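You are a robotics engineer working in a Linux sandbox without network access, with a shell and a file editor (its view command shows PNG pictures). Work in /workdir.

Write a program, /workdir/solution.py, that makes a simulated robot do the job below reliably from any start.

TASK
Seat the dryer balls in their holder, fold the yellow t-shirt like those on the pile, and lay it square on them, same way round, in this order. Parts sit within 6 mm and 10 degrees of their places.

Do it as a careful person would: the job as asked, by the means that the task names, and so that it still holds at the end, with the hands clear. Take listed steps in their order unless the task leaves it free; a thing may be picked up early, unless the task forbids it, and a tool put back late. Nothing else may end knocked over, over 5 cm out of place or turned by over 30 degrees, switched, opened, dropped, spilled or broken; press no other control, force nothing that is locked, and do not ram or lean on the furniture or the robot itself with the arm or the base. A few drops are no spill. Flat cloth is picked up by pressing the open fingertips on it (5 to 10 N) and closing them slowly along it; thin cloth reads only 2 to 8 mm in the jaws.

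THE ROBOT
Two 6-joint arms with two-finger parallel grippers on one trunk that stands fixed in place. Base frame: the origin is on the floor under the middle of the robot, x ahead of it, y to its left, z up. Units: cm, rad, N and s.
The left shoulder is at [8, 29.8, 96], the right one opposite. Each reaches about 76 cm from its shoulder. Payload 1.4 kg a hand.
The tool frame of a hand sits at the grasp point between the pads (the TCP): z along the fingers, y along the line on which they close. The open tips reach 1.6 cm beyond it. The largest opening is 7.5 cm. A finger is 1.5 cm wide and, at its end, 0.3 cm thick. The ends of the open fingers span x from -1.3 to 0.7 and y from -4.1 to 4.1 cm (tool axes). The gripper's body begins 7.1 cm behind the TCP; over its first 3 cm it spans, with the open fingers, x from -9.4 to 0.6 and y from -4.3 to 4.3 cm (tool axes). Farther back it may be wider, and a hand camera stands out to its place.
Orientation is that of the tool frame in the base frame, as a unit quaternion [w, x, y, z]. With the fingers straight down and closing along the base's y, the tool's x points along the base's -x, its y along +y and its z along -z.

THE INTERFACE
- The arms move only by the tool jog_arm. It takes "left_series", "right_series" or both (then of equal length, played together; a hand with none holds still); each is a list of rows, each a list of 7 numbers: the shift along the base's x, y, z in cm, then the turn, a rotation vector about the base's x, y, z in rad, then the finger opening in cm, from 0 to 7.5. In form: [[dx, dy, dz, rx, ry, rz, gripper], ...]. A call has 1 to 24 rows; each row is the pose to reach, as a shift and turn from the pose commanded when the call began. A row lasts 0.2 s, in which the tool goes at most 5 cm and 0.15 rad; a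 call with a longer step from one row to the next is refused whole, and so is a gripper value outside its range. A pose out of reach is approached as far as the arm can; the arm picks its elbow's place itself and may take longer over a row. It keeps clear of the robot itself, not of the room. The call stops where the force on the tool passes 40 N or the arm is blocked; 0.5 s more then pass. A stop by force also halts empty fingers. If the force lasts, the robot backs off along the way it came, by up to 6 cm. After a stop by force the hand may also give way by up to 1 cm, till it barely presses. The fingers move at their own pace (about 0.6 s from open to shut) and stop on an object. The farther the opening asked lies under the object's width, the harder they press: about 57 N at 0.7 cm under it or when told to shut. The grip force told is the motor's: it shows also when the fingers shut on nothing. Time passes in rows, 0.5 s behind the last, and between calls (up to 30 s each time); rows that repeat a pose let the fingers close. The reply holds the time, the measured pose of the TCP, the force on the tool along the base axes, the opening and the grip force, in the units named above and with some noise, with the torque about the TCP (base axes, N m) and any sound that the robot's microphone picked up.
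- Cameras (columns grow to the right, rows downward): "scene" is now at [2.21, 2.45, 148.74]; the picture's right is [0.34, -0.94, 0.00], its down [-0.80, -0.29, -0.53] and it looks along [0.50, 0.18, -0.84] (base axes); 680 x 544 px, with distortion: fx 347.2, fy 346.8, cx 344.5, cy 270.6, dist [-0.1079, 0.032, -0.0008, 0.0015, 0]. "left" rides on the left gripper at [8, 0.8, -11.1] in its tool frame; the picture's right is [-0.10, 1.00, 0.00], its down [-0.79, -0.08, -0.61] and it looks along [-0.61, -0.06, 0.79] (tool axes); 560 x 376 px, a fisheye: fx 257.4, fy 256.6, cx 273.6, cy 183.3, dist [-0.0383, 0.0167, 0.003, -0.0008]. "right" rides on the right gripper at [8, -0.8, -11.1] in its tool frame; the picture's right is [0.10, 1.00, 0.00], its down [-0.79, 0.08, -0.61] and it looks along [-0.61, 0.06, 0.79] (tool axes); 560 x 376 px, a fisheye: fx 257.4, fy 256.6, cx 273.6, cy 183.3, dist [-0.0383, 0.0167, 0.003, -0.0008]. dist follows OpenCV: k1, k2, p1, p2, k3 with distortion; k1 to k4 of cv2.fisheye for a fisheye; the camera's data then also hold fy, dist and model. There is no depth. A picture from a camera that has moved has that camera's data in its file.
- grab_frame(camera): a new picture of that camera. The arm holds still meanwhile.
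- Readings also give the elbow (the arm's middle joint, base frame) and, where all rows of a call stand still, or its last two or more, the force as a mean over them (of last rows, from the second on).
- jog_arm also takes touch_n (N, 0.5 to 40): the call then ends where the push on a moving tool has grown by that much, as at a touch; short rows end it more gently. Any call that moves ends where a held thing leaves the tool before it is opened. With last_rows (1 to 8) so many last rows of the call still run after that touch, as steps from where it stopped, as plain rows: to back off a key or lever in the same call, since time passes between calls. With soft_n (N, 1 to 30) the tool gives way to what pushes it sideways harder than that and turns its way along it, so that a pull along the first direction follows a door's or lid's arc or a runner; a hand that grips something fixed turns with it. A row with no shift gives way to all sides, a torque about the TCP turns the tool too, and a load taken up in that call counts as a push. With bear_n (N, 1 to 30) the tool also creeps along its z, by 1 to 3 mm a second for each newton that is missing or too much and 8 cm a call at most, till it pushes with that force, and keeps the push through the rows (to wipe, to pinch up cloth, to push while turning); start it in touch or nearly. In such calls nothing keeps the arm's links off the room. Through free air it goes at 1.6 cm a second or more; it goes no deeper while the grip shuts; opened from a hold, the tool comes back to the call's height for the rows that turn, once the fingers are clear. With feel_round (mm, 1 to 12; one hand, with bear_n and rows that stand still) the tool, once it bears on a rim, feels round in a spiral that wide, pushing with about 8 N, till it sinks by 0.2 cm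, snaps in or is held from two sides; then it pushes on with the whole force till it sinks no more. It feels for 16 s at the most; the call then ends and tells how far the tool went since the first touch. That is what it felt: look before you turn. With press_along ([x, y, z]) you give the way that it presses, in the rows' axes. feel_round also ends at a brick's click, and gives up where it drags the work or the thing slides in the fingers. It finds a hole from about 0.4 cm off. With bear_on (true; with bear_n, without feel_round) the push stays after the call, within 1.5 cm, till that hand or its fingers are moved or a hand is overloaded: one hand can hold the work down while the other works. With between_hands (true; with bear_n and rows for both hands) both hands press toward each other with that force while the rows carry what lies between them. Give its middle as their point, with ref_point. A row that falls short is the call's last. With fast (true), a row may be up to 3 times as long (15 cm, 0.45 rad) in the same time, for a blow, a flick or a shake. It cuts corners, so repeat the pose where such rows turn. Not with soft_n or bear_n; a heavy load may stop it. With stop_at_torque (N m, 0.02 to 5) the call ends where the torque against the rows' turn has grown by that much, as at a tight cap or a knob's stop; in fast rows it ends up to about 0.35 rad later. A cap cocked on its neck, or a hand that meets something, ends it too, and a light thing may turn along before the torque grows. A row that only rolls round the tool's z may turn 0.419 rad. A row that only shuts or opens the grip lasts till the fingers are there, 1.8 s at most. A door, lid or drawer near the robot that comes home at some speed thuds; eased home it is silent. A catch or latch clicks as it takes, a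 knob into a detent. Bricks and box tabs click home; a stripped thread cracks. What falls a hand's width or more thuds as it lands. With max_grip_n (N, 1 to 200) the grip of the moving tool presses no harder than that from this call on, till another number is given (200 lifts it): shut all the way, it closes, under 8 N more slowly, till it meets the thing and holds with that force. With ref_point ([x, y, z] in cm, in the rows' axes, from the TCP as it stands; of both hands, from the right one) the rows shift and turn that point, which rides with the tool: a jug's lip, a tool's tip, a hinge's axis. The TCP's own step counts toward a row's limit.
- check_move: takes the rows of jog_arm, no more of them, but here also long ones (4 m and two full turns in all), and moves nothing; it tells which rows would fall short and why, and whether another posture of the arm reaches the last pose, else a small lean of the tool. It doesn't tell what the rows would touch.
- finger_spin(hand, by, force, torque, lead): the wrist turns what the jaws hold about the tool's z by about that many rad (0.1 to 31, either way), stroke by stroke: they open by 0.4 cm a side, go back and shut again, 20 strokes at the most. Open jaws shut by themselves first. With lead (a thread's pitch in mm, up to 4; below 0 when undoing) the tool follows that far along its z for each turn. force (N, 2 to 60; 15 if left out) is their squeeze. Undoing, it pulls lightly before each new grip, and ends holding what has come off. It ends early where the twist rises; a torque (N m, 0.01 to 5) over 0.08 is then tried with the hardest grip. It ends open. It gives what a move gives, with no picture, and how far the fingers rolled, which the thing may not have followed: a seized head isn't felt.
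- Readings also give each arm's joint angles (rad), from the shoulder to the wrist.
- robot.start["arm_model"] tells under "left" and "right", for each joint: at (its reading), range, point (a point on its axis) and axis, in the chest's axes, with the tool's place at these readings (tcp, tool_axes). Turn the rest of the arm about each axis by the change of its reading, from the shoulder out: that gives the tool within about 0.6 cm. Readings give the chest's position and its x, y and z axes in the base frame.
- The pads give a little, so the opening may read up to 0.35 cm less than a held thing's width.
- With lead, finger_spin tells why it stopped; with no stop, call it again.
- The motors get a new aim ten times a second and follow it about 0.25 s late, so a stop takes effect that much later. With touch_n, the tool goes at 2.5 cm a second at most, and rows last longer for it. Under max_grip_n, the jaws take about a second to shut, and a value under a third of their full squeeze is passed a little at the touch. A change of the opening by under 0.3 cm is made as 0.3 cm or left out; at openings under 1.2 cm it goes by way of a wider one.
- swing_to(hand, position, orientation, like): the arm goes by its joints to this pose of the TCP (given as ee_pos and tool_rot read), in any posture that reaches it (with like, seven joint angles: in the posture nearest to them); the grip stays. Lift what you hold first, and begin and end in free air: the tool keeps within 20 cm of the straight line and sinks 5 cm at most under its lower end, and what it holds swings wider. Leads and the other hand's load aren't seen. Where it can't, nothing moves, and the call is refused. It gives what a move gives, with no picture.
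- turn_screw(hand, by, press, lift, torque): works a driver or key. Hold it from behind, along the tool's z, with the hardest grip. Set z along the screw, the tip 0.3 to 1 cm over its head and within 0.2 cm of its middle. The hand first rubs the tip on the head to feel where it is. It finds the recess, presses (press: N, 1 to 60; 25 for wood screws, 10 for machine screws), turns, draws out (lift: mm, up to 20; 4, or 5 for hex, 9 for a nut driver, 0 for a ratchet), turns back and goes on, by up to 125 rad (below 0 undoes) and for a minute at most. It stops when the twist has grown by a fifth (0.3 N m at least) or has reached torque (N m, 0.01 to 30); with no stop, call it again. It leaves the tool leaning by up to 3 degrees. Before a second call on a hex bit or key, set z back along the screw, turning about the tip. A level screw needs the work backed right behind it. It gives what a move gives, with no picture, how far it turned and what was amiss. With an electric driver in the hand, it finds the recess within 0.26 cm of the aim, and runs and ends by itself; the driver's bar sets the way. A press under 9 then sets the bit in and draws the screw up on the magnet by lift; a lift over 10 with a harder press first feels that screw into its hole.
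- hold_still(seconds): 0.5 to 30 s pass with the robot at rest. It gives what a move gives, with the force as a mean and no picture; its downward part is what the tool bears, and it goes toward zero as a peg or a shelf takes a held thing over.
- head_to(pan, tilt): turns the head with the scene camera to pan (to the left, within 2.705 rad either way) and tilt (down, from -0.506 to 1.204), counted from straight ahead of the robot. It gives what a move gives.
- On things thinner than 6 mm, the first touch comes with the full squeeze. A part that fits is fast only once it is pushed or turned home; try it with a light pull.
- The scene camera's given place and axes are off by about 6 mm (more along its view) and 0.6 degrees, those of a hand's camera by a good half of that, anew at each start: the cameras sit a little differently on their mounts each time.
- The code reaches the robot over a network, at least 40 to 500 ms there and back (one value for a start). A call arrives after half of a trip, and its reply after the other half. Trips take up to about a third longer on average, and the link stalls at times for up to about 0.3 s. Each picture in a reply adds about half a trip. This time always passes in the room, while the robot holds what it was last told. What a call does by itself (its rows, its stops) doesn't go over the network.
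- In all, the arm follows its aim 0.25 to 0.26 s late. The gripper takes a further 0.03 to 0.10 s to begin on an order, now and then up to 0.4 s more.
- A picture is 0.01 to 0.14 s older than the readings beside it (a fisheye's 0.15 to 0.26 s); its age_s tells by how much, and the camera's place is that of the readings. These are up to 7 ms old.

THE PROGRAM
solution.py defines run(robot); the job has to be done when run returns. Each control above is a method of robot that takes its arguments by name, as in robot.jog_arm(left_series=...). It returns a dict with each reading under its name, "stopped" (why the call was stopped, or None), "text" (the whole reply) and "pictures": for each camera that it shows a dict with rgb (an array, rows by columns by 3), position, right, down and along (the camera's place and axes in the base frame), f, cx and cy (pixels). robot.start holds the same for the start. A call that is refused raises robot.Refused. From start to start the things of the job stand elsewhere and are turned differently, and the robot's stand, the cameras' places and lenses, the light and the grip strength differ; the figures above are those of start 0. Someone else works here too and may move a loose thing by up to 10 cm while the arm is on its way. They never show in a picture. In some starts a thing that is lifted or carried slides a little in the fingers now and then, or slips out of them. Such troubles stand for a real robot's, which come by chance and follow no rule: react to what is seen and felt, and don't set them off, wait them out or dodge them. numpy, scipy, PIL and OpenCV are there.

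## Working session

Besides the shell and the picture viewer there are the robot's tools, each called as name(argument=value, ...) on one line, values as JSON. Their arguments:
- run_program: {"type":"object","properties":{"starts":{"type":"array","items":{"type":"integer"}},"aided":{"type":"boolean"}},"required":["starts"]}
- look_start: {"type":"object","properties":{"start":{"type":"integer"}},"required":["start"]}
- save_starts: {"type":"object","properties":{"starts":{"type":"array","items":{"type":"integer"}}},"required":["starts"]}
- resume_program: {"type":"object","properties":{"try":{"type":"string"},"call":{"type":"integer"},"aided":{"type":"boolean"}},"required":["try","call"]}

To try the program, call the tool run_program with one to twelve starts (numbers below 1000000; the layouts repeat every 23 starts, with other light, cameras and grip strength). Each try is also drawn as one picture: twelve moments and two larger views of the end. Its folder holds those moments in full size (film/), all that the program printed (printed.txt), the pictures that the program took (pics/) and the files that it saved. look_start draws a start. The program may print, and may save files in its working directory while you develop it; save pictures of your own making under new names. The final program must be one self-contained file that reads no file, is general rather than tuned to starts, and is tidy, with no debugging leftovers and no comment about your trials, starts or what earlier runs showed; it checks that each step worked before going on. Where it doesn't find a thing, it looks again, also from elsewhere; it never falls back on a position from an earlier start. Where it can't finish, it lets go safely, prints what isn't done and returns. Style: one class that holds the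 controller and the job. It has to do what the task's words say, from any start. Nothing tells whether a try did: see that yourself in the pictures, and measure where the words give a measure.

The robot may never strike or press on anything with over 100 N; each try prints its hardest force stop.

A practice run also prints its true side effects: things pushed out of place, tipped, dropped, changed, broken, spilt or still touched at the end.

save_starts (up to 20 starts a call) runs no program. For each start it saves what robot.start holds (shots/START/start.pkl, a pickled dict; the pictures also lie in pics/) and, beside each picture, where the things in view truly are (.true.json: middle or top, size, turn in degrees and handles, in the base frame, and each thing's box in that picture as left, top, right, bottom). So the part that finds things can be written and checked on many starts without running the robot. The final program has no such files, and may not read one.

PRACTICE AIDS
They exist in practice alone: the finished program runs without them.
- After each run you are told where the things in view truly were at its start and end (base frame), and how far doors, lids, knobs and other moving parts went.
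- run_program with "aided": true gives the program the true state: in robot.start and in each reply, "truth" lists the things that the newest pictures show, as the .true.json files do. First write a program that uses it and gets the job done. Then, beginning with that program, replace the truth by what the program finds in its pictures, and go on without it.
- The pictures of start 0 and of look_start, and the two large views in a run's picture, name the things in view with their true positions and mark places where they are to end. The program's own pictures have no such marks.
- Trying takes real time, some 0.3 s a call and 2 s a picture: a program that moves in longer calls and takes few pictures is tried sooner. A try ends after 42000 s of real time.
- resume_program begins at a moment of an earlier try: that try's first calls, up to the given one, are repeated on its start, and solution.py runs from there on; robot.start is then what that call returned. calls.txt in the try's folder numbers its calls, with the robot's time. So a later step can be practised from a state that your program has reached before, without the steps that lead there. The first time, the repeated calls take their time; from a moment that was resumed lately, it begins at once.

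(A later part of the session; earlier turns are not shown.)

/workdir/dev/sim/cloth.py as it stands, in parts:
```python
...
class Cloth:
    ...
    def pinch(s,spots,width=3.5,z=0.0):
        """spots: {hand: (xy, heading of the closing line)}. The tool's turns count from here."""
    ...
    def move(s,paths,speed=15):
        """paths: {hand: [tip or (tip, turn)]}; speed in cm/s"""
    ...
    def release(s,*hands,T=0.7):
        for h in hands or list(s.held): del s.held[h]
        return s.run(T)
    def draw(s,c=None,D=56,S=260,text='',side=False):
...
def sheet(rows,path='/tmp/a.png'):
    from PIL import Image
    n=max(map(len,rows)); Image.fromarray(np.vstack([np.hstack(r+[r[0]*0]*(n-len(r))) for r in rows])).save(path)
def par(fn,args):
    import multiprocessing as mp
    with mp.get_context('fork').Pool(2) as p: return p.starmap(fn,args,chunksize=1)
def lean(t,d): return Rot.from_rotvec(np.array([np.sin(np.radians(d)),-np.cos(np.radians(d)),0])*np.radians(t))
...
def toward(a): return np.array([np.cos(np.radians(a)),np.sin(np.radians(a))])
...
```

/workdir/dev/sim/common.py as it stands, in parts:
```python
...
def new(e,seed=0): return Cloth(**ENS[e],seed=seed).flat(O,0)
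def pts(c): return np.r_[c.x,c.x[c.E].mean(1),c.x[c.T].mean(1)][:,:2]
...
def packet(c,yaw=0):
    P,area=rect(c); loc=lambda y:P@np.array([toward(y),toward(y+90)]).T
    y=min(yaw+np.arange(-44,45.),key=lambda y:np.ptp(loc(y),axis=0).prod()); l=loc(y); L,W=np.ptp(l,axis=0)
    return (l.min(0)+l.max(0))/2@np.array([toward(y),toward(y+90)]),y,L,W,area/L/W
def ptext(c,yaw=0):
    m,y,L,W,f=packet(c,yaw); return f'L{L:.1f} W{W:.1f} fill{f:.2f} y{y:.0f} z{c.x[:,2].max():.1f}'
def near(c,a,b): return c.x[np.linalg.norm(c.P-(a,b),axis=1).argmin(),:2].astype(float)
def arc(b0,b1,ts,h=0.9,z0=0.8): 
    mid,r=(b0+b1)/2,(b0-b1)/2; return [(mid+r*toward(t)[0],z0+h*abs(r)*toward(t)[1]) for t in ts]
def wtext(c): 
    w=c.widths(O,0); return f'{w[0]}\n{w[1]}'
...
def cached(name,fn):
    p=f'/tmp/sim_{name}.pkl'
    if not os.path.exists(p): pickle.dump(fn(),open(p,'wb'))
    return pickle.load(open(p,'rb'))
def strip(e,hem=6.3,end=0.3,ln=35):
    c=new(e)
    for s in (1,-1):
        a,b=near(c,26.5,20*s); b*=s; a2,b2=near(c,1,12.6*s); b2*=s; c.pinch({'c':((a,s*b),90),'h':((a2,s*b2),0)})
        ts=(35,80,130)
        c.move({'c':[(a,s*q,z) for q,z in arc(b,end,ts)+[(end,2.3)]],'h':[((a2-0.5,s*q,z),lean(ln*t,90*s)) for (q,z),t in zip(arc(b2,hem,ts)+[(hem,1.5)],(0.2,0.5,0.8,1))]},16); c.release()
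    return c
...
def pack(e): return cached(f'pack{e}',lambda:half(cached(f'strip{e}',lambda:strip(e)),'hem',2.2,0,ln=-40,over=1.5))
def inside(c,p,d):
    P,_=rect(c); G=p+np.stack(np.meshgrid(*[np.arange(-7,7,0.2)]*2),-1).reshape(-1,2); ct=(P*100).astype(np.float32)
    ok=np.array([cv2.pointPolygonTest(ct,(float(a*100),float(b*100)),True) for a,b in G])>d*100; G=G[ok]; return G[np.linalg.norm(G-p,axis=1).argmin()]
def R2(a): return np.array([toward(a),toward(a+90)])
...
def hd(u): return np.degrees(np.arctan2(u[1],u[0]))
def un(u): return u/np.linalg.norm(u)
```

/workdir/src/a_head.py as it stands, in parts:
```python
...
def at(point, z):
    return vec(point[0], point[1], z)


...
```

View /tmp/a.png

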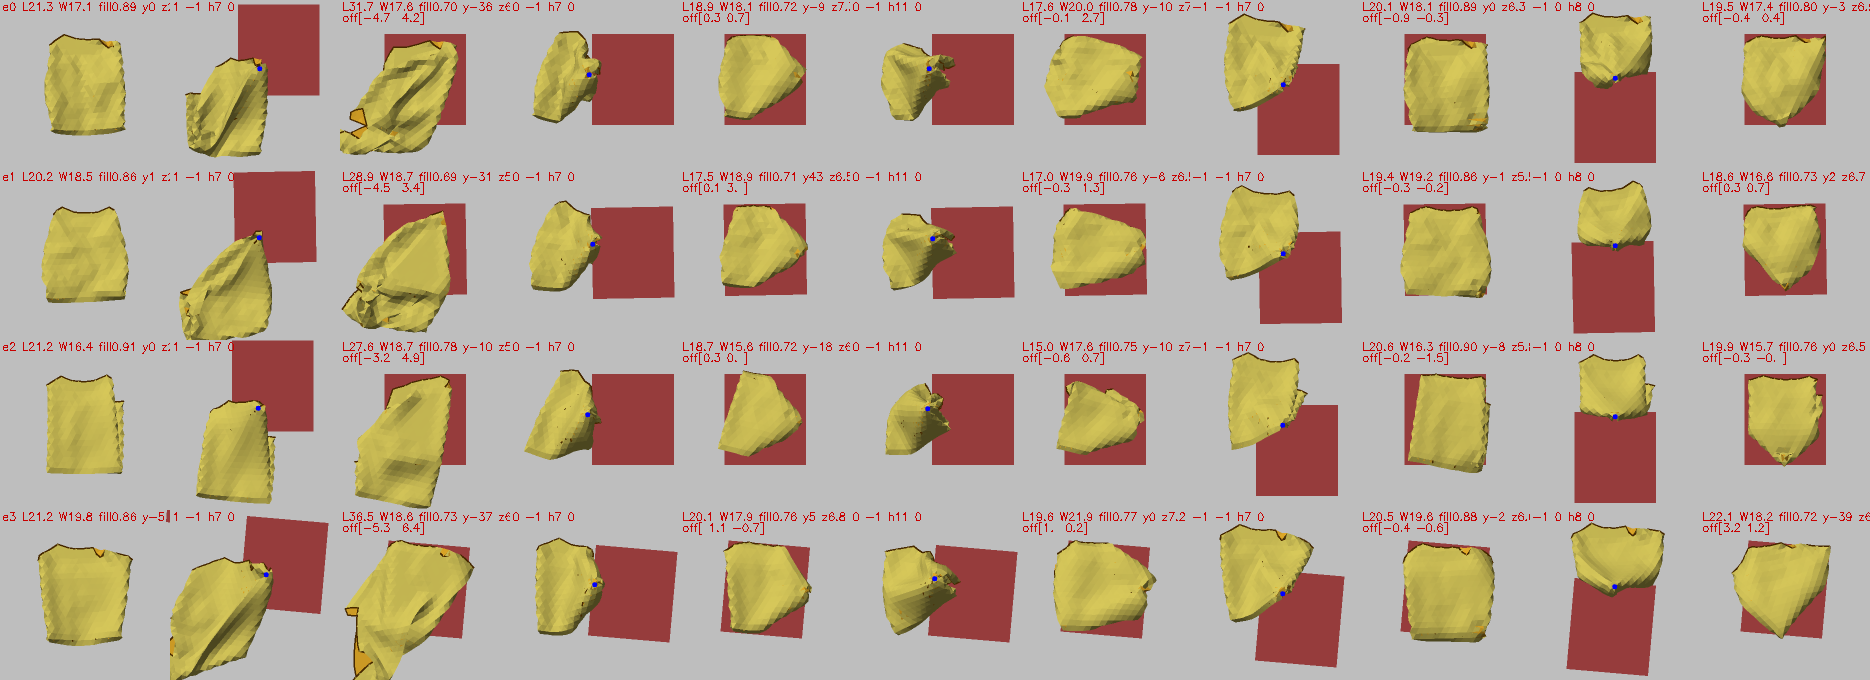

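```bash
cd /workdir/dev/sim && cat > x6.py <<'E'
from common import *
def peel(e,h):
    c=pack(e); ims=[]; D=lambda t='',ce=None:ims.append(c.draw(ce,text=t,S=170,D=36))
    m,y,L,W,f=packet(c); spot=inside(c,m+np.array([-L/2,W/2])@R2(y),1.5); u=un(m-spot)
    c.pinch({0:(spot,hd(u))},4)
    c.move({0:[(*(spot+u*h*0.4),h*0.7),(*(spot+u*h),h),(*(spot+u*30),h)]},12); D(f'e{e} peel {h}')
    c.move({0:[(*(spot+u*48),h),(*(spot+u*58),3)]},12); c.release(); D(ptext(c,90)); return ims
def two(e,kind,sp=1.0):
    c=pack(e); ims=[]; D=lambda t='',ce=None:ims.append(c.draw(ce,text=t,S=170,D=36))
    m,y,L,W,f=packet(c)
    loc,u={'open':([(L/2-3,W/2-2),(L/2-3,-W/2+2)],y+180),'fold':([(-L/2+1.4,W/2-2),(-L/2+1.4,-W/2+2)],y),'side':([(L/2-3.5,W/2-1.4),(-L/2+2,W/2-1.4)],y-90)}[kind]
    S=[m+np.array(l)@R2(y) for l in loc]; U=toward(u); c.pinch({k:(S[k],u) for k in (0,1)},4); t=0.5*un(S[0]-S[1]); S=[S[0]+t,S[1]-t]; R=(W if kind=='side' else L)-1.4
    A=arc(0,2*R+1,(25,50,75,100,125,150,175),0.9)
    c.move({k:[(*(S[k]+U*q),z) for q,z in A[:4]] for k in (0,1)},17*sp); D(f'e{e} {kind}')
    c.move({k:[(*(S[k]+U*q),z) for q,z in A[4:]] for k in (0,1)},17*sp); c.release(); D(ptext(c,0)); return ims
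V=[(peel,6),(peel,11),(two,'open'),(two,'fold'),(two,'side')]
R=par(go,[(v[0],e,*v[1:]) for v in V for e in range(4)])
sheet([sum(R[e::4],[]) for e in range(4)])
E
time python3 x6.py 2>&1 | tail -8
```

```text
real	0m40.300s
user	1m18.686s
sys	0m0.486s
```

View /tmp/a.png

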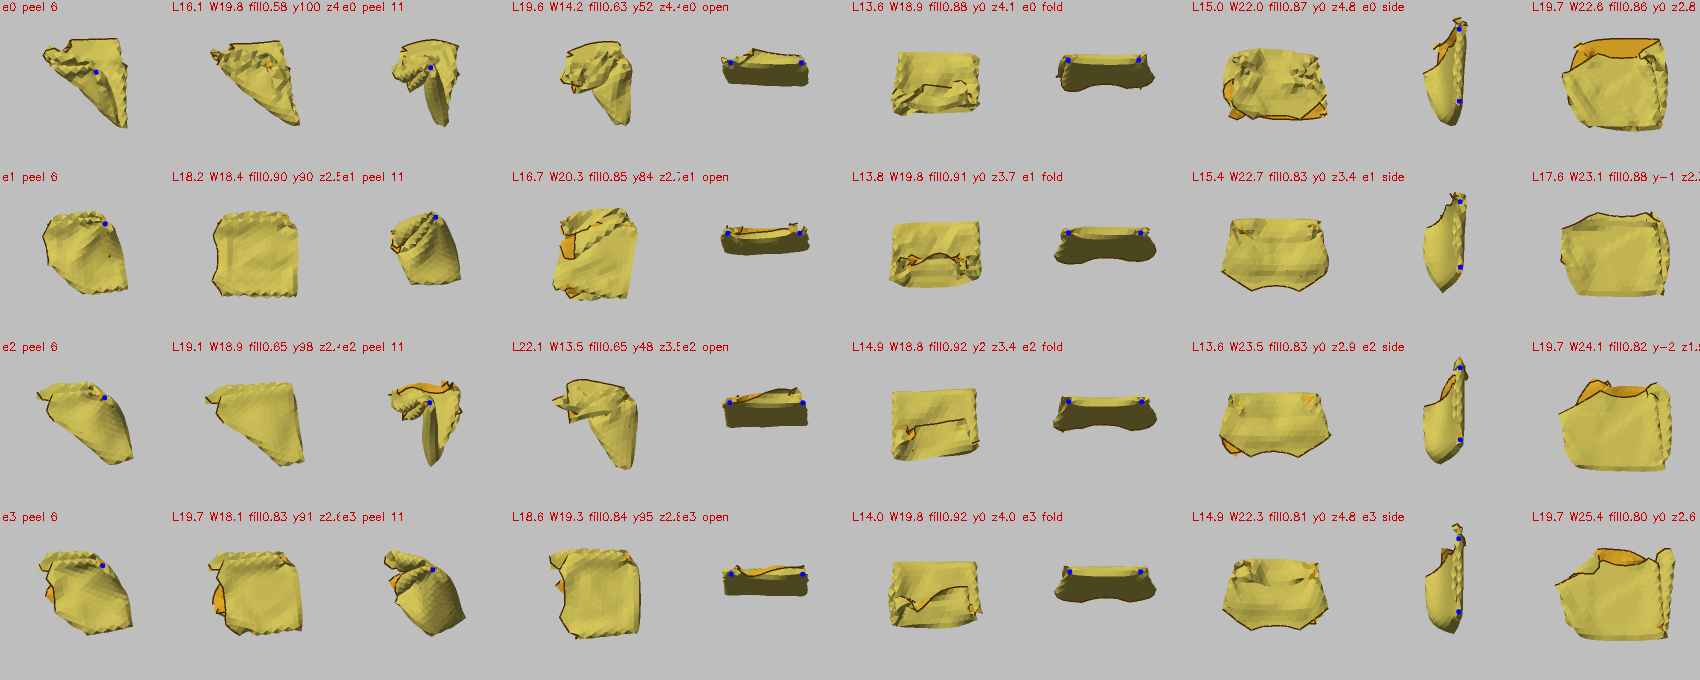

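```bash
cd /workdir/dev/sim && cat > x7.py <<'E'
from common import *
def sleeve(c,s,end,da=0,at=(26.5,20)):
    a,b=near(c,at[0],at[1]*s); b*=s; c.pinch({s:((a,s*b),90)})
    c.move({s:[((a+da*t/42,s*q,z),lean(t,180)) for (q,z),t in zip(arc(b,end,(35,80,130))+[(end,2.3)],(7,21,35,42))]},16); c.release(T=0.5)
def corner(c,s,end,da,ang):
    P=pts(c); P=P[P[:,0]<6]; p=P[(P@(-1,s)).argmax()]; a,b=inside(c,p,1.0); b*=s; c.pinch({s:((a,s*b),ang*s)})
    c.move({s:[(a+da*t,s*q,z) for (q,z),t in zip(arc(b,end,(35,80,130))+[(end,1.5)],(0.3,0.6,0.9,1))]},12); c.release(T=0.5)
def f(e,end,hem,da,ang,mid):
    c=new(e); ims=[]; D=lambda t='':ims.append(c.draw((19,0),text=t,S=200,D=50))
    sleeve(c,1,end); sleeve(c,-1,end); D(f'e{e} {end} {hem} {da} {ang}')
    corner(c,1,hem,da,ang); corner(c,-1,hem,da,ang); D(wtext(c)); return ims
if __name__=='__main__':
    V=[(-1,5.5,0,0,0),(-1,5.5,-1.5,0,0),(-1,5.5,-1.5,90,0),(-2,4.5,-1,45,0),(-2,5,-3,0,0)]
    R=par(f,[(e,*v) for v in V for e in range(4)])
    sheet([sum(R[k:k+4],[]) for k in range(0,len(R),4)])
E
time python3 x7.py 2>&1 | tail -8
```

```text
real	0m54.037s
user	1m46.786s
sys	0m0.115s
```

View /tmp/a.png

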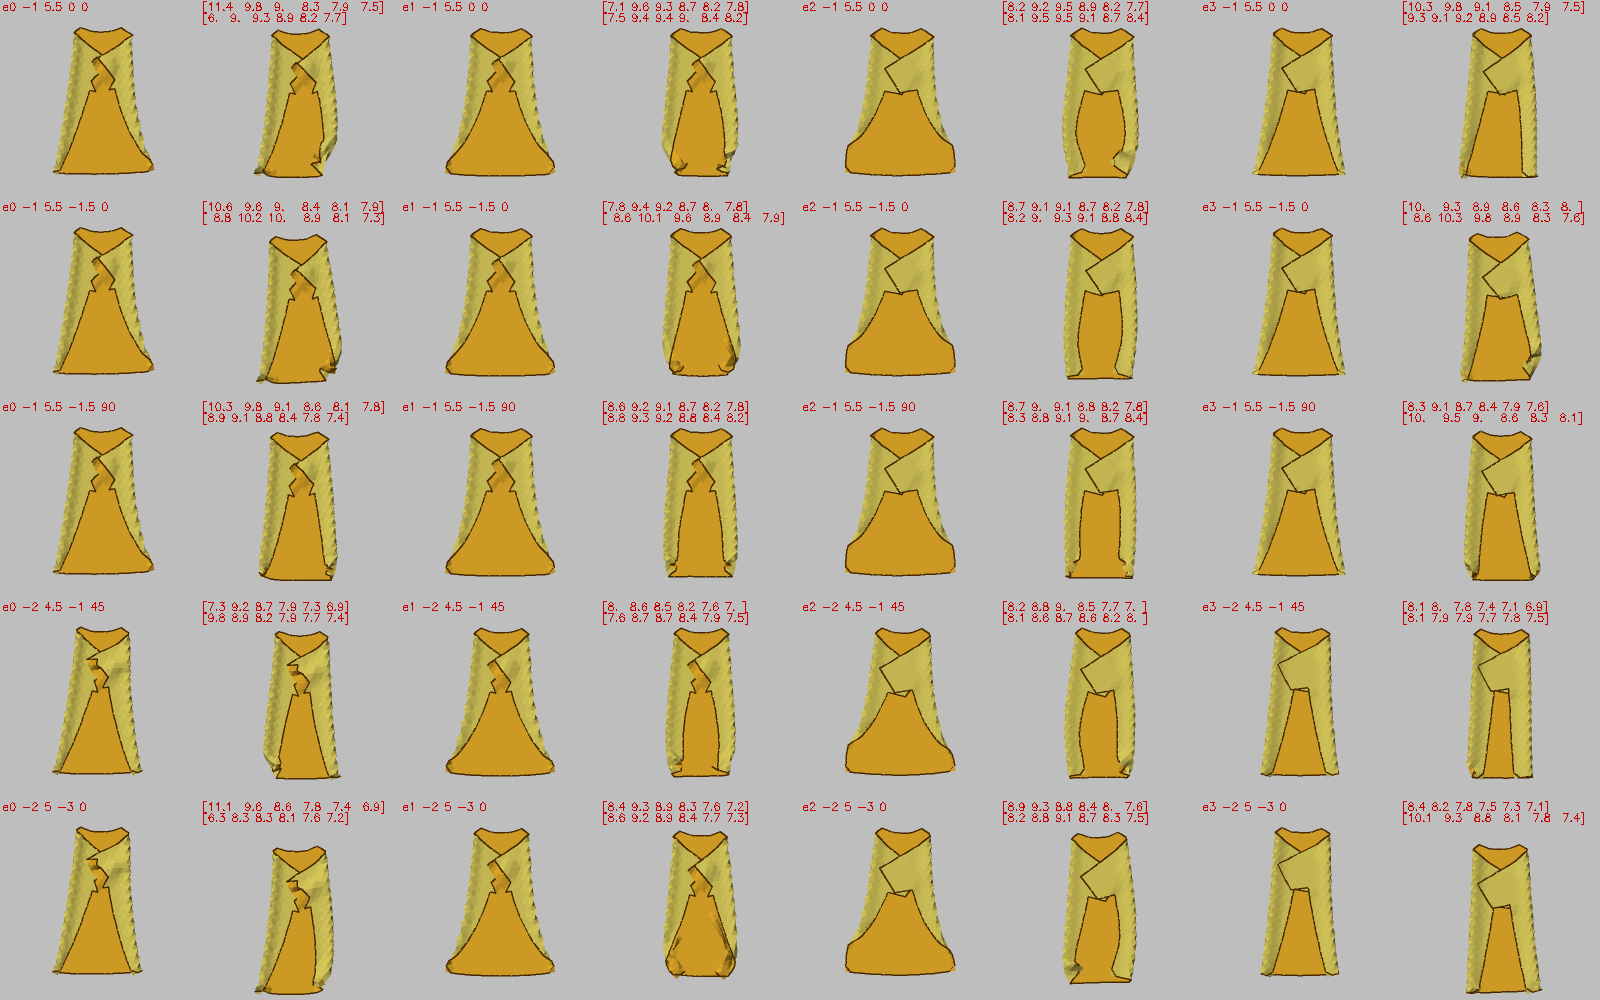

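```bash
cd /workdir && cat dev/pinches.py; grep -hE "stance|touch|closed|LAY|SLEEVE|HALF|CARRY" runs/033_start28[0245]/log.txt | cut -c1-150 | head -120
```

```text
import re,sys,glob,numpy as np
num=r'-?\d+\.?\d*(?:e-?\d+)?'
R=[]
for pat in sys.argv[1:]:
  for d in sorted(glob.glob(f'/workdir/runs/{pat}*')):
    kind=None
    for l in open(d+'/log.txt'):
        l=l.replace('np.float64','')
        if l.startswith('LAY'): h=float(re.findall(num,l)[-1]); kind='S1' if h==9.5 else 'S2' if h==19.5 else 'S3'
        for k in ('SLEEVE','CORNER','HALF','DRAG','CARRY'):
            if l.startswith(k): kind=k
        if l.startswith('  stance'): st=[list(map(int,m)) for m in re.findall(r'\((-?\d+), (\d+), (\d+)\)',l)]; i=0
        if l.startswith('  closed'):
            hand=l.split()[1]; v=list(map(float,re.findall(num,l))); s=st[min(i,len(st)-1)]; i+=1
            r=np.hypot(v[1]-6,v[2]-(30 if hand=='left' else -30))
            if v[-1]<3: R.append((kind,hand,s[0],s[1],r,v[3],v[4],v[5],v[6],v[7],d[-12:]))
for key,name in ((lambda r:r[0]+' '+r[1],'kind'),(lambda r:r[3],'tilt')):
    print(name,{k:f'{sum(r[9]<.08 for r in R if key(r)==k)}/{sum(1 for r in R if key(r)==k)}' for k in sorted({key(r) for r in R})})
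for r in R:
    if r[9]<.08: print(r[10],r[0],r[1],'yaw',r[2],'tilt',r[3],'r',round(r[4]),'z',r[5],'F',r[6:9])
LAY [array([40.8, -2.6]), array([ 32.2, -21. ])] 9.5
  stance [(30, 0, 0), (105, 28, 28)] gap 16.72 cost 52.75
  touch left [40.8 -3.4 74.4] target [40.7 -3.3 73.4] goal [40.4 -3.3] [-2.6, 1.1, 4.7]
  touch right [ 32.5 -20.   74.9] target [ 32.2 -20.1  74.2] goal [ 31.3 -19.6] [-1.7, -2.3, 6.9]
  closed left 101.5 [40.8 -4.  74.3] [1.7, -1.6, 6.6] 0.5
  closed right 101.5 [ 32.1 -19.3  74.8] [-0.7, -2.8, 9.3] 0.28
LAY [array([28. , -4.4]), array([ 46.4, -31.6])] 19.5
  stance [(-45, 0, 0), (45, 0, 0)] gap 21.29 cost 0.0
  touch left [27.8 -5.2 74.2] target [27.7 -5.1 73.4] goal [26.4 -5.7] [0.9, -1.9, 3.9]
  touch right [ 46.5 -30.7  74.1] target [ 46.4 -30.7  73.4] goal [ 46.7 -30.6] [-1.4, 0.1, 4.5]
  closed left 126.2 [26.4 -5.8 74.1] [0.7, 0.1, 4.8] 0.3
  closed right 126.2 [ 46.5 -30.6  74.1] [-1.1, 0.6, 6.4] 0.35
LAY [array([48.4,  1. ]), array([ 49.4, -25. ])] 13.21
  stance [(-60, 10, 45), (75, 0, 24)] gap 18.64 cost 27.0
  touch left [47.5 -0.1 74.4] target [47.4 -0.1 73.7] goal [49.2 -0.1] [1.2, -0.8, 3.9]
  touch right [ 49.6 -24.   74.2] target [ 49.6 -24.   73.4] goal [ 49.3 -24. ] [-1.6, -0.3, 2.5]
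  closed left 148.4 [48.9 -0.5 74.4] [-0.8, 0.1, 5.9] 0.25
  closed right 148.4 [ 48.9 -24.1  74.1] [-3.1, 0.6, 5.3] 0.38
SLEEVE left 26.03 20.79
  stance [(3, 0, 44)] gap 99 cost 0.0
  touch left [41.   4.  74.1] target [41.   4.1 73.4] goal [41.1  4.8] [-1.1, 0.2, 3.6]
  closed left 181.2 [40.9  4.1 74. ] [0.7, -0.1, 4.9] 0.25
SLEEVE right 27.87 18.62
  stance [(4, 0, 42)] gap 99 cost 0.0
  touch right [ 42.5 -33.7  74.3] target [ 42.4 -33.8  73.4] goal [ 42.5 -34.3] [1.6, -0.1, 4.2]
  closed right 200.8 [ 42.6 -34.   74.2] [0.0, 0.6, 3.4] 0.28
HALF 39.22 pull 8.83 {'left': array([35.2, -6.1]), 'right': array([37.7,  6.1])}
  stance [(-86, 10, 49)] gap 99 cost 12.0
  touch left [ 33.4 -11.5  74.7] target [ 33.4 -11.4  73.7] goal [ 32.6 -11.9] [-0.9, -0.6, 4.7]
  closed left 218.9 [ 33.5 -11.8  74.6] [0.1, 0.2, 7.8] 0.1
  stance [(94, 0, 31)] gap 99 cost 0.0
  touch right [ 32.  -22.6  74.2] target [ 31.9 -22.5  73.4] goal [ 31.3 -21.5] [-2.2, 0.8, 10.0]
  closed right 230.3 [ 32.1 -21.5  74.1] [-0.4, -0.7, 7.9] 0.2
CARRY [ 41.  -18.2  74. ] [ 43.5 -63.2  79.7] turn 20.25 -90
  stance [(-72, 0, 9)] gap 99 cost 0.0
  touch right [ 40.9 -16.8  74.6] target [ 40.7 -16.9  73.4] goal [ 40.3 -17.1] [-1.0, -1.7, 5.8]
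  closed right 251.9 [ 41.2 -16.7  74.5] [0.6, 0.2, 5.1] 0.3
LAY [array([42.2,  9.2]), array([34.5, -9.4])] 9.5
  stance [(30, 0, 0), (120, 28, 28)] gap 17.67 cost 33.6
  touch left [42.5  8.9 74.3] target [42.4  8.9 73.4] goal [42.4  8.8] [-0.3, 0.3, 3.9]
  touch right [34.5 -8.9 74.6] target [34.1 -9.2 73.4] goal [33.8 -8.7] [-2.2, -2.0, 9.0]
  closed left 109.9 [43.   8.1 74.3] [1.0, -0.4, 6.3] 0.52
  closed right 109.9 [34.3 -8.2 74.7] [0.1, 0.7, 7.9] 0.28
LAY [array([28.8,  6.4]), array([ 46.4, -19.8])] 19.5
  stance [(-45, 0, 0), (45, 0, 0)] gap 24.24 cost 0.0
  touch left [29.1  5.9 74.4] target [29.   6.1 73.4] goal [28.6  6. ] [1.0, -0.8, 5.1]
  touch right [ 46.1 -19.5  74.5] target [ 46.  -19.6  73.4] goal [ 45.6 -19.4] [0.1, -0.7, 6.1]
  closed left 135.6 [28.9  6.1 74.4] [1.0, -0.1, 5.3] 0.39
  closed right 135.6 [ 45.6 -19.5  74.5] [1.5, 0.7, 6.6] 0.33
LAY [array([46.4,  6. ]), array([ 48., -20.])] 13.22
  stance [(-75, 0, 39), (75, 0, 30)] gap 17.39 cost 0.0
  touch left [46.4  5.5 74.4] target [46.4  5.6 73.4] goal [46.6  5.6] [-1.9, 1.6, 3.7]
  touch right [ 47.3 -19.6  74.1] target [ 47.3 -19.7  73.4] goal [ 48.1 -20.1] [-1.4, 0.5, 3.9]
  closed left 158.3 [46.6  5.5 74.3] [-2.2, 1.2, 6.1] 0.23
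  closed right 158.3 [ 48.  -20.2  74.1] [-0.2, 0.4, 4.7] 0.25
SLEEVE left 30.08 16.77
  stance [(5, 0, 42)] gap 99 cost 0.0
  touch left [37.7 12.  74.3] target [37.7 12.2 73.4] goal [38.1 12.3] [-0.9, 0.4, 6.0]
  closed left 193.2 [38.2 11.8 74.4] [-0.4, 0.2, 6.0] 0.39
SLEEVE right 29.79 21.61
  stance [(4, 0, 42)] gap 99 cost 0.0
  touch right [ 40.4 -25.1  74.1] target [ 40.4 -25.1  73.4] goal [ 41.  -25.2] [-1.0, -0.4, 6.3]
  closed right 213.3 [ 40.9 -24.8  74.1] [-0.1, 1.3, 6.3] 0.26
HALF 37.91 pull 8.96 {'left': array([36.6, -6.1]), 'right': array([36.4,  6.1])}
  stance [(-86, 0, 38)] gap 99 cost 0.0
  touch left [32.4  1.4 74.6] target [32.3  1.4 73.4] goal [32.   1.7] [-1.1, 1.2, 6.7]
  closed left 233.7 [32.7  1.5 74.6] [0.5, -0.6, 7.5] 0.0
  stance [(-86, 0, 38)] gap 99 cost 0.0
  touch left [32.2  1.6 74.6] target [32.1  1.6 73.4] goal [31.8  2. ] [-3.1, 3.1, 7.5]
  closed left 249.9 [32.5  1.9 74.6] [0.1, 0.9, 4.7] 0.0
HALF 38.28 pull 8.17 {'left': array([37. , -6.1]), 'right': array([36.6,  6.1])}
  stance [(-86, 0, 37)] gap 99 cost 0.0
  touch left [31.1  2.1 74.5] target [31.1  2.1 73.4] goal [31.2  1.8] [-1.9, -0.1, 6.7]
  closed left 266.4 [31.6  1.8 74.5] [-0.7, 0.4, 5.5] 0.18
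  stance [(94, 0, 35)] gap 99 cost 0.0
  touch right [ 32.6 -10.1  74.3] target [ 32.6 -10.1  73.4] goal [ 32.2 -10.5] [-0.5, 1.8, 6.8]
  closed right 278.5 [ 32.9 -10.4  74.3] [-0.4, 0.6, 7.8] 0.25
LAY [array([ 28.8, -15.6]), array([ 38.9, -30. ])] 9.5
  stance [(30, 0, 0), (105, 20, 20)] gap 17.47 cost 45.01
  touch left [ 30.3 -15.9  74.8] target [ 30.2 -15.4  73.4] goal [ 29.9 -16. ] [-2.3, 2.7, 4.5]
  touch right [ 40.1 -30.   74.5] target [ 40. -30.  74.] goal [ 39.9 -29.4] [-1.8, -0.1, 3.5]
  closed left 151.8 [ 30.7 -17.   74.9] [-1.1, -0.1, 4.4] 0.42
  closed right 151.8 [ 40.5 -29.4  74.4] [-0.3, -0.5, 7.0] 0.62
LAY [array([ 29. , -10.8]), array([ 47.6, -33.2])] 19.5
  stance [(-45, 0, 0), (45, 0, 0)] gap 18.62 cost 7.16
  touch left [ 30.2 -11.1  74.7] target [ 30.2 -11.   73.4] goal [ 30.3 -10.7] [-0.7, -0.2, 6.3]
  touch right [ 48.6 -33.1  74.1] target [ 48.8 -33.2  73.4] goal [ 49.7 -34.1] [-1.0, 0.0, 2.4]
  closed left 180.6 [ 30.  -10.8  74.6] [-1.5, 1.6, 5.0] 0.45
  closed right 180.6 [ 49.7 -34.   74. ] [-0.1, 1.4, 5.1] 0.26
LAY [array([49. , -4.8]), array([ 50., -26.])] 10.81
  stance [(-75, 20, 58), (75, 0, 21)] gap 18.34 cost 54.37
  touch left [50.4 -4.9 74.7] target [50.2 -4.8 74. ] goal [51.2 -5. ] [-5.1, 3.1, 2.0]
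  touch right [ 51.8 -26.5  74.2] target [ 51.7 -26.5  73.4] goal [ 52.  -26.3] [-1.0, -0.3, 2.4]
  closed left 206.3 [51.5 -5.6 74.6] [-3.2, 2.0, 4.2] 0.22
  closed right 206.3 [ 51.9 -26.3  74. ] [0.2, 0.7, 5.2] 0.26
LAY [array([40.6, -1.4]), array([ 33.2, -35.6])] 19.5
  stance [(-45, 0, 0), (45, 0, 0)] gap 29.54 cost 9.24
  touch left [42.  -1.4 74.5] target [41.8 -1.4 73.4] goal [42.1 -0.9] [1.0, -0.8, 5.7]
  touch right [ 35.3 -36.   74.1] target [ 35.1 -36.   73.4] goal [ 34.3 -36.3] [-0.1, -0.3, 7.1]
  closed left 247.2 [42.  -1.  74.4] [-4.3, 2.7, 4.8] 0.19
  closed right 247.2 [ 34.3 -36.3  73.9] [-1.5, 0.6, 6.1] 0.29
LAY [array([52. , -9.2]), array([ 53.2, -32.2])] 11.72
  stance [(-75, 36, 61), (75, 0, 21)] gap 23.57 cost 82.43
  touch left [53.4 -9.2 75. ] target [53.4 -8.9 74.5] goal [53.2 -9.5] [0.1, 0.2, 0.9]
  touch right [ 54.6 -32.7  74.2] target [ 54.6 -32.8  73.4] goal [ 55.1 -33. ] [-2.7, 0.4, 3.1]
  closed left 272.6 [ 53.6 -10.3  74.9] [-0.3, 0.2, 4.2] 0.29
  closed right 272.6 [ 55.2 -33.   74. ] [-0.5, 2.0, 4.7] 0.3
LAY [array([57.2,  3.2]), array([ 42.4, -11. ])] 9.5
  stance [(-15, 28, 28), (120, 10, 10)] gap 16.61 cost 96.47
  touch left [59.   2.4 75.8] target [58.5  2.8 74.2] goal [58.9  2.1] [0.5, -0.3, 2.3]
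  touch right [ 43.8 -11.3  74.2] target [ 43.7 -11.4  73.7] goal [ 43.8 -10.9] [-2.2, -0.5, 3.4]
  closed left 115.7 [59.1  1.7 75.8] [-1.5, 0.9, 5.9] 0.41
  closed right 115.7 [ 44.9 -10.4  74.2] [-0.3, -0.1, 6.7] 0.53
LAY [array([39.2,  2.2]), array([ 56.4, -24.8])] 19.5
  stance [(-45, 0, 0), (45, 10, 10)] gap 24.79 cost 22.83
  touch left [40.4  1.7 74.5] target [40.5  1.8 73.4] goal [39.6  0.9] [-0.5, 0.4, 3.4]
  touch right [ 58.1 -25.1  74.5] target [ 58.  -25.   73.7] goal [ 58.4 -25.8] [-1.3, 1.0, 2.4]
  closed left 141.7 [39.5  0.9 74.4] [1.8, -1.3, 4.1] 0.26
  closed right 141.7 [ 58.3 -25.7  74.3] [-5.0, 0.1, 6.3] 0.19
LAY [array([53.8, -0.6]), array([ 53.4, -25.6])] 12.7
```

```bash
cd /workdir && python3 dev/pinches.py 025 026 027 028 029 030 033 034 035 036 037
```

```text
Traceback (most recent call last):
  File "/workdir/dev/pinches.py", line 18, in <module>
    print(name,{k:f'{sum(r[9]<.08 for r in R if key(r)==k)}/{sum(1 for r in R if key(r)==k)}' for k in sorted({key(r) for r in R})})
                                                                                                               ~~~^^^
  File "/workdir/dev/pinches.py", line 17, in <lambda>
    for key,name in ((lambda r:r[0]+' '+r[1],'kind'),(lambda r:r[3],'tilt')):
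                               ~~~~^~~~
TypeError: unsupported operand type(s) for +: 'NoneType' and 'str'
```

```bash
cd /workdir && sed -i "s/kind=None/kind='?'/" dev/pinches.py && python3 dev/pinches.py 025 026 027 028 029 030 033 034 035 036 037
```

```text
kind {'? left': '0/2', '? right': '0/2', 'CARRY right': '0/5', 'CORNER left': '4/10', 'CORNER right': '4/10', 'DRAG right': '0/5', 'HALF left': '30/41', 'HALF right': '8/29', 'S1 left': '4/32', 'S1 right': '2/32', 'S2 left': '1/43', 'S2 right': '14/43', 'S3 left': '2/30', 'S3 right': '0/30', 'SLEEVE left': '0/27', 'SLEEVE right': '3/24'}
tilt {0: '21/201', 10: '3/23', 20: '4/24', 28: '24/66', 36: '9/23', 43: '11/28'}
025_start232 S3 left yaw -75 tilt 28 r 57 z 74.8 F (0.2, -0.6, 3.5)
025_start232 S3 left yaw -75 tilt 28 r 57 z 74.8 F (-1.5, 0.9, 3.2)
025_start232 HALF left yaw -80 tilt 28 r 42 z 73.4 F (0.0, -0.3, -0.1)
025_start232 HALF left yaw -80 tilt 28 r 41 z 69.5 F (-0.3, -0.9, 1.0)
025_start232 HALF left yaw -80 tilt 28 r 40 z 69.8 F (-1.0, 0.0, -0.1)
025_start232 HALF right yaw 80 tilt 28 r 26 z 69.2 F (1.0, 0.0, -1.9)
025_start233 HALF left yaw -80 tilt 28 r 38 z 75.0 F (0.2, 1.0, 6.7)
025_start233 HALF right yaw 80 tilt 36 r 31 z 73.2 F (-0.7, -0.4, -0.3)
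025_start240 CORNER left yaw -45 tilt 20 r 54 z 74.7 F (2.7, 0.1, 2.4)
025_start240 CORNER left yaw -45 tilt 20 r 54 z 74.7 F (-1.7, 0.0, 2.9)
025_start240 CORNER left yaw -45 tilt 20 r 55 z 74.7 F (0.1, -0.3, 4.3)
025_start240 CORNER right yaw 45 tilt 36 r 61 z 74.4 F (-2.3, -0.7, 1.3)
025_start240 CORNER right yaw 45 tilt 36 r 62 z 74.4 F (0.6, 0.2, 2.0)
025_start240 CORNER right yaw 45 tilt 36 r 63 z 74.4 F (-0.2, -0.7, 2.3)
025_start240 CORNER right yaw 45 tilt 43 r 64 z 74.4 F (-0.1, 0.2, 1.5)
025_start246 CORNER left yaw -42 tilt 36 r 61 z 74.7 F (-2.4, 0.0, 1.8)
025_start249 HALF left yaw -80 tilt 28 r 37 z 75.0 F (-0.1, 1.4, 8.2)
025_start249 HALF right yaw 80 tilt 28 r 33 z 74.3 F (-2.5, -3.3, 11.4)
025_start249 HALF left yaw -80 tilt 28 r 37 z 75.0 F (0.4, 0.8, 5.8)
025_start249 HALF right yaw 80 tilt 28 r 33 z 74.3 F (-1.4, -3.8, 11.8)
025_start249 HALF left yaw -80 tilt 28 r 37 z 74.9 F (-0.7, 1.7, 6.6)
025_start249 HALF right yaw 80 tilt 28 r 33 z 74.3 F (-1.2, -3.1, 10.6)
/029_start85 SLEEVE right yaw 3 tilt 28 r 35 z 75.3 F (-1.3, 0.1, 7.5)
/029_start85 SLEEVE right yaw 3 tilt 28 r 37 z 75.4 F (-1.2, 0.3, 6.4)
/029_start85 SLEEVE right yaw 5 tilt 28 r 38 z 75.4 F (-1.6, 0.6, 7.7)
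030_start253 HALF left yaw -80 tilt 43 r 32 z 74.8 F (0.1, 1.5, 4.1)
030_start253 HALF left yaw -80 tilt 43 r 32 z 74.8 F (1.0, 0.6, 3.5)
030_start253 HALF left yaw -80 tilt 36 r 33 z 74.9 F (0.0, 1.4, 5.7)
030_start253 HALF left yaw -80 tilt 43 r 32 z 74.8 F (0.0, 0.6, 5.6)
030_start255 S1 left yaw -30 tilt 43 r 47 z 74.8 F (-8.0, 5.3, 13.3)
030_start255 S1 left yaw -30 tilt 43 r 49 z 74.8 F (-7.2, 3.9, 12.6)
030_start255 S1 left yaw -30 tilt 43 r 47 z 74.8 F (-7.1, 4.0, 12.8)
030_start255 S1 left yaw -30 tilt 43 r 48 z 74.8 F (-7.1, 3.6, 10.8)
030_start257 HALF left yaw -80 tilt 36 r 46 z 75.9 F (0.2, 0.9, 3.0)
030_start257 HALF left yaw -80 tilt 28 r 48 z 75.7 F (-0.4, 0.9, 4.5)
030_start257 HALF left yaw -80 tilt 28 r 48 z 75.8 F (-0.3, 1.7, 5.8)
030_start257 HALF left yaw -80 tilt 28 r 48 z 75.7 F (0.3, 1.6, 4.3)
030_start257 HALF left yaw -80 tilt 28 r 49 z 75.7 F (0.2, 1.0, 5.8)
030_start262 S2 right yaw 45 tilt 20 r 51 z 74.0 F (1.6, 0.3, -0.1)
030_start262 HALF left yaw -110 tilt 43 r 51 z 76.1 F (0.4, 0.7, 4.8)
030_start263 S2 left yaw -45 tilt 0 r 15 z 89.4 F (-0.1, 0.1, 1.1)
030_start263 S2 right yaw 45 tilt 0 r 39 z 88.0 F (-0.8, 0.6, 0.1)
030_start269 HALF left yaw -80 tilt 28 r 35 z 74.3 F (-2.2, 2.9, 9.8)
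030_start269 HALF right yaw 80 tilt 28 r 31 z 75.4 F (-0.3, -1.0, 8.7)
030_start269 HALF left yaw -80 tilt 28 r 36 z 74.4 F (-1.6, 0.7, 5.7)
030_start269 HALF right yaw 80 tilt 36 r 31 z 76.0 F (0.0, -1.2, 4.5)
030_start269 HALF left yaw -80 tilt 28 r 35 z 74.3 F (-2.8, 4.2, 13.5)
030_start269 HALF right yaw 80 tilt 36 r 32 z 76.0 F (0.4, -0.8, 7.0)
030_start273 S1 right yaw 90 tilt 43 r 32 z 74.4 F (-0.3, -0.4, 5.1)
030_start273 S1 right yaw 90 tilt 43 r 32 z 74.4 F (-1.4, -1.9, 6.2)
033_start276 S2 right yaw 45 tilt 10 r 51 z 77.6 F (0.4, 0.8, 9.4)
033_start276 S2 right yaw 45 tilt 10 r 49 z 77.4 F (-0.6, -1.5, 7.0)
033_start276 S2 right yaw 45 tilt 10 r 49 z 76.5 F (-2.4, 0.4, 2.8)
033_start282 HALF left yaw -86 tilt 0 r 39 z 74.6 F (0.5, -0.6, 7.5)
033_start282 HALF left yaw -86 tilt 0 r 39 z 74.6 F (0.1, 0.9, 4.7)
033_start288 S2 right yaw 45 tilt 0 r 42 z 77.1 F (-0.4, 0.3, 8.3)
033_start288 S2 right yaw 45 tilt 0 r 41 z 77.3 F (-0.3, 1.5, 9.4)
033_start288 S2 right yaw 45 tilt 0 r 41 z 77.1 F (0.1, 0.1, 8.0)
033_start288 S2 right yaw 45 tilt 0 r 42 z 77.3 F (-0.1, -0.4, 8.2)
033_start288 S2 right yaw 45 tilt 0 r 41 z 77.2 F (0.6, 0.1, 7.3)
033_start288 S2 right yaw 45 tilt 0 r 40 z 77.2 F (-0.4, 1.5, 9.5)
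033_start288 S2 right yaw 45 tilt 0 r 40 z 77.4 F (0.7, 0.7, 6.2)
033_start288 S2 right yaw 45 tilt 0 r 39 z 77.4 F (0.0, -0.3, 6.5)
033_start288 S2 right yaw 45 tilt 0 r 38 z 77.2 F (-1.4, -0.4, 7.0)
033_start292 HALF left yaw -94 tilt 0 r 41 z 74.4 F (-1.6, 1.4, 5.3)
033_start292 HALF left yaw -94 tilt 0 r 41 z 74.3 F (-1.6, 0.6, 5.6)
033_start292 HALF left yaw -95 tilt 0 r 40 z 74.3 F (1.1, 0.4, 5.1)
033_start292 HALF left yaw -95 tilt 0 r 39 z 74.2 F (-0.2, -0.1, 6.1)
033_start292 HALF left yaw -95 tilt 0 r 41 z 74.4 F (-0.7, -0.7, 4.2)
033_start292 HALF left yaw -95 tilt 0 r 41 z 74.3 F (0.7, -2.0, 5.7)
033_start292 HALF left yaw -94 tilt 0 r 41 z 74.4 F (-0.3, -0.2, 5.6)
033_start292 HALF left yaw -94 tilt 0 r 41 z 74.4 F (1.2, -0.6, 4.1)
```

```bash
cd /workdir/dev/sim && cat >> common.py <<'E'
def stripn(e): return cached(f'stripn{e}',lambda:strip(e,5.3,-1.5))
def shoulders(c,b=6.0,d=1.0,ang=0,taut=0.6,fw=25,inw=28,hk=0.85,hz=2.6,width=3.2,over=2.0,pull=0,sp=17,tug=0):
    P=pts(c); top=P[:,0].max(); hem=P[abs(P[:,1])<4,0].min(); q=P[abs(P[:,0]-top+6)<1,1]; mid=(q.max()+q.min())/2
    S={s:(P[abs(P[:,1]-mid-s*b)<0.5,0].max()-d,mid+s*b) for s in ((1,-1) if b else (0,))}
    c.pinch({s:(S[s],ang*s) for s in S},width); paths={}
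    for s,(a,y) in S.items():
        end=hem+pull+top-a-over; R=lambda t:lean(fw*t,180)*lean(inw*abs(s),-90*s)
        paths[s]=[((a+pull*0.2-0.5,y+s*taut,4),R(0)),((a+pull-2.2,y+s*taut,8),R(0))]
        paths[s]+=[((q,y+s*taut,z),R(t)) for (q,z),t in zip(arc(a+pull,end,(60,90,120,150),hk)+[(end-tug,hz)],(0,0.2,0.5,0.8,1))]
    c.move(paths,sp); return c.release()
E
cat > x8.py <<'E'
from common import *
def f(e,kw):
    c=shoulders(stripn(e),**kw); return [c.draw(None,text=' '.join(f'{k}{v}' for k,v in kw.items())+'\n'+ptext(c),S=185,D=32)]
V=[{},dict(d=2),dict(d=2,ang=90),dict(d=1.5,ang=45),dict(d=2,b=4.5),dict(d=2,hk=0.5),dict(d=2,inw=0),dict(d=2,pull=8),dict(b=0,d=1.5,ang=0),dict(b=0,d=5,ang=0)]
R=par(f,[(e,v) for v in V for e in range(4)])
sheet([sum(R[e::4],[]) for e in range(4)])
E
time python3 x8.py 2>&1 | tail -8
```

```text
real	1m0.499s
user	1m58.766s
sys	0m0.227s
```

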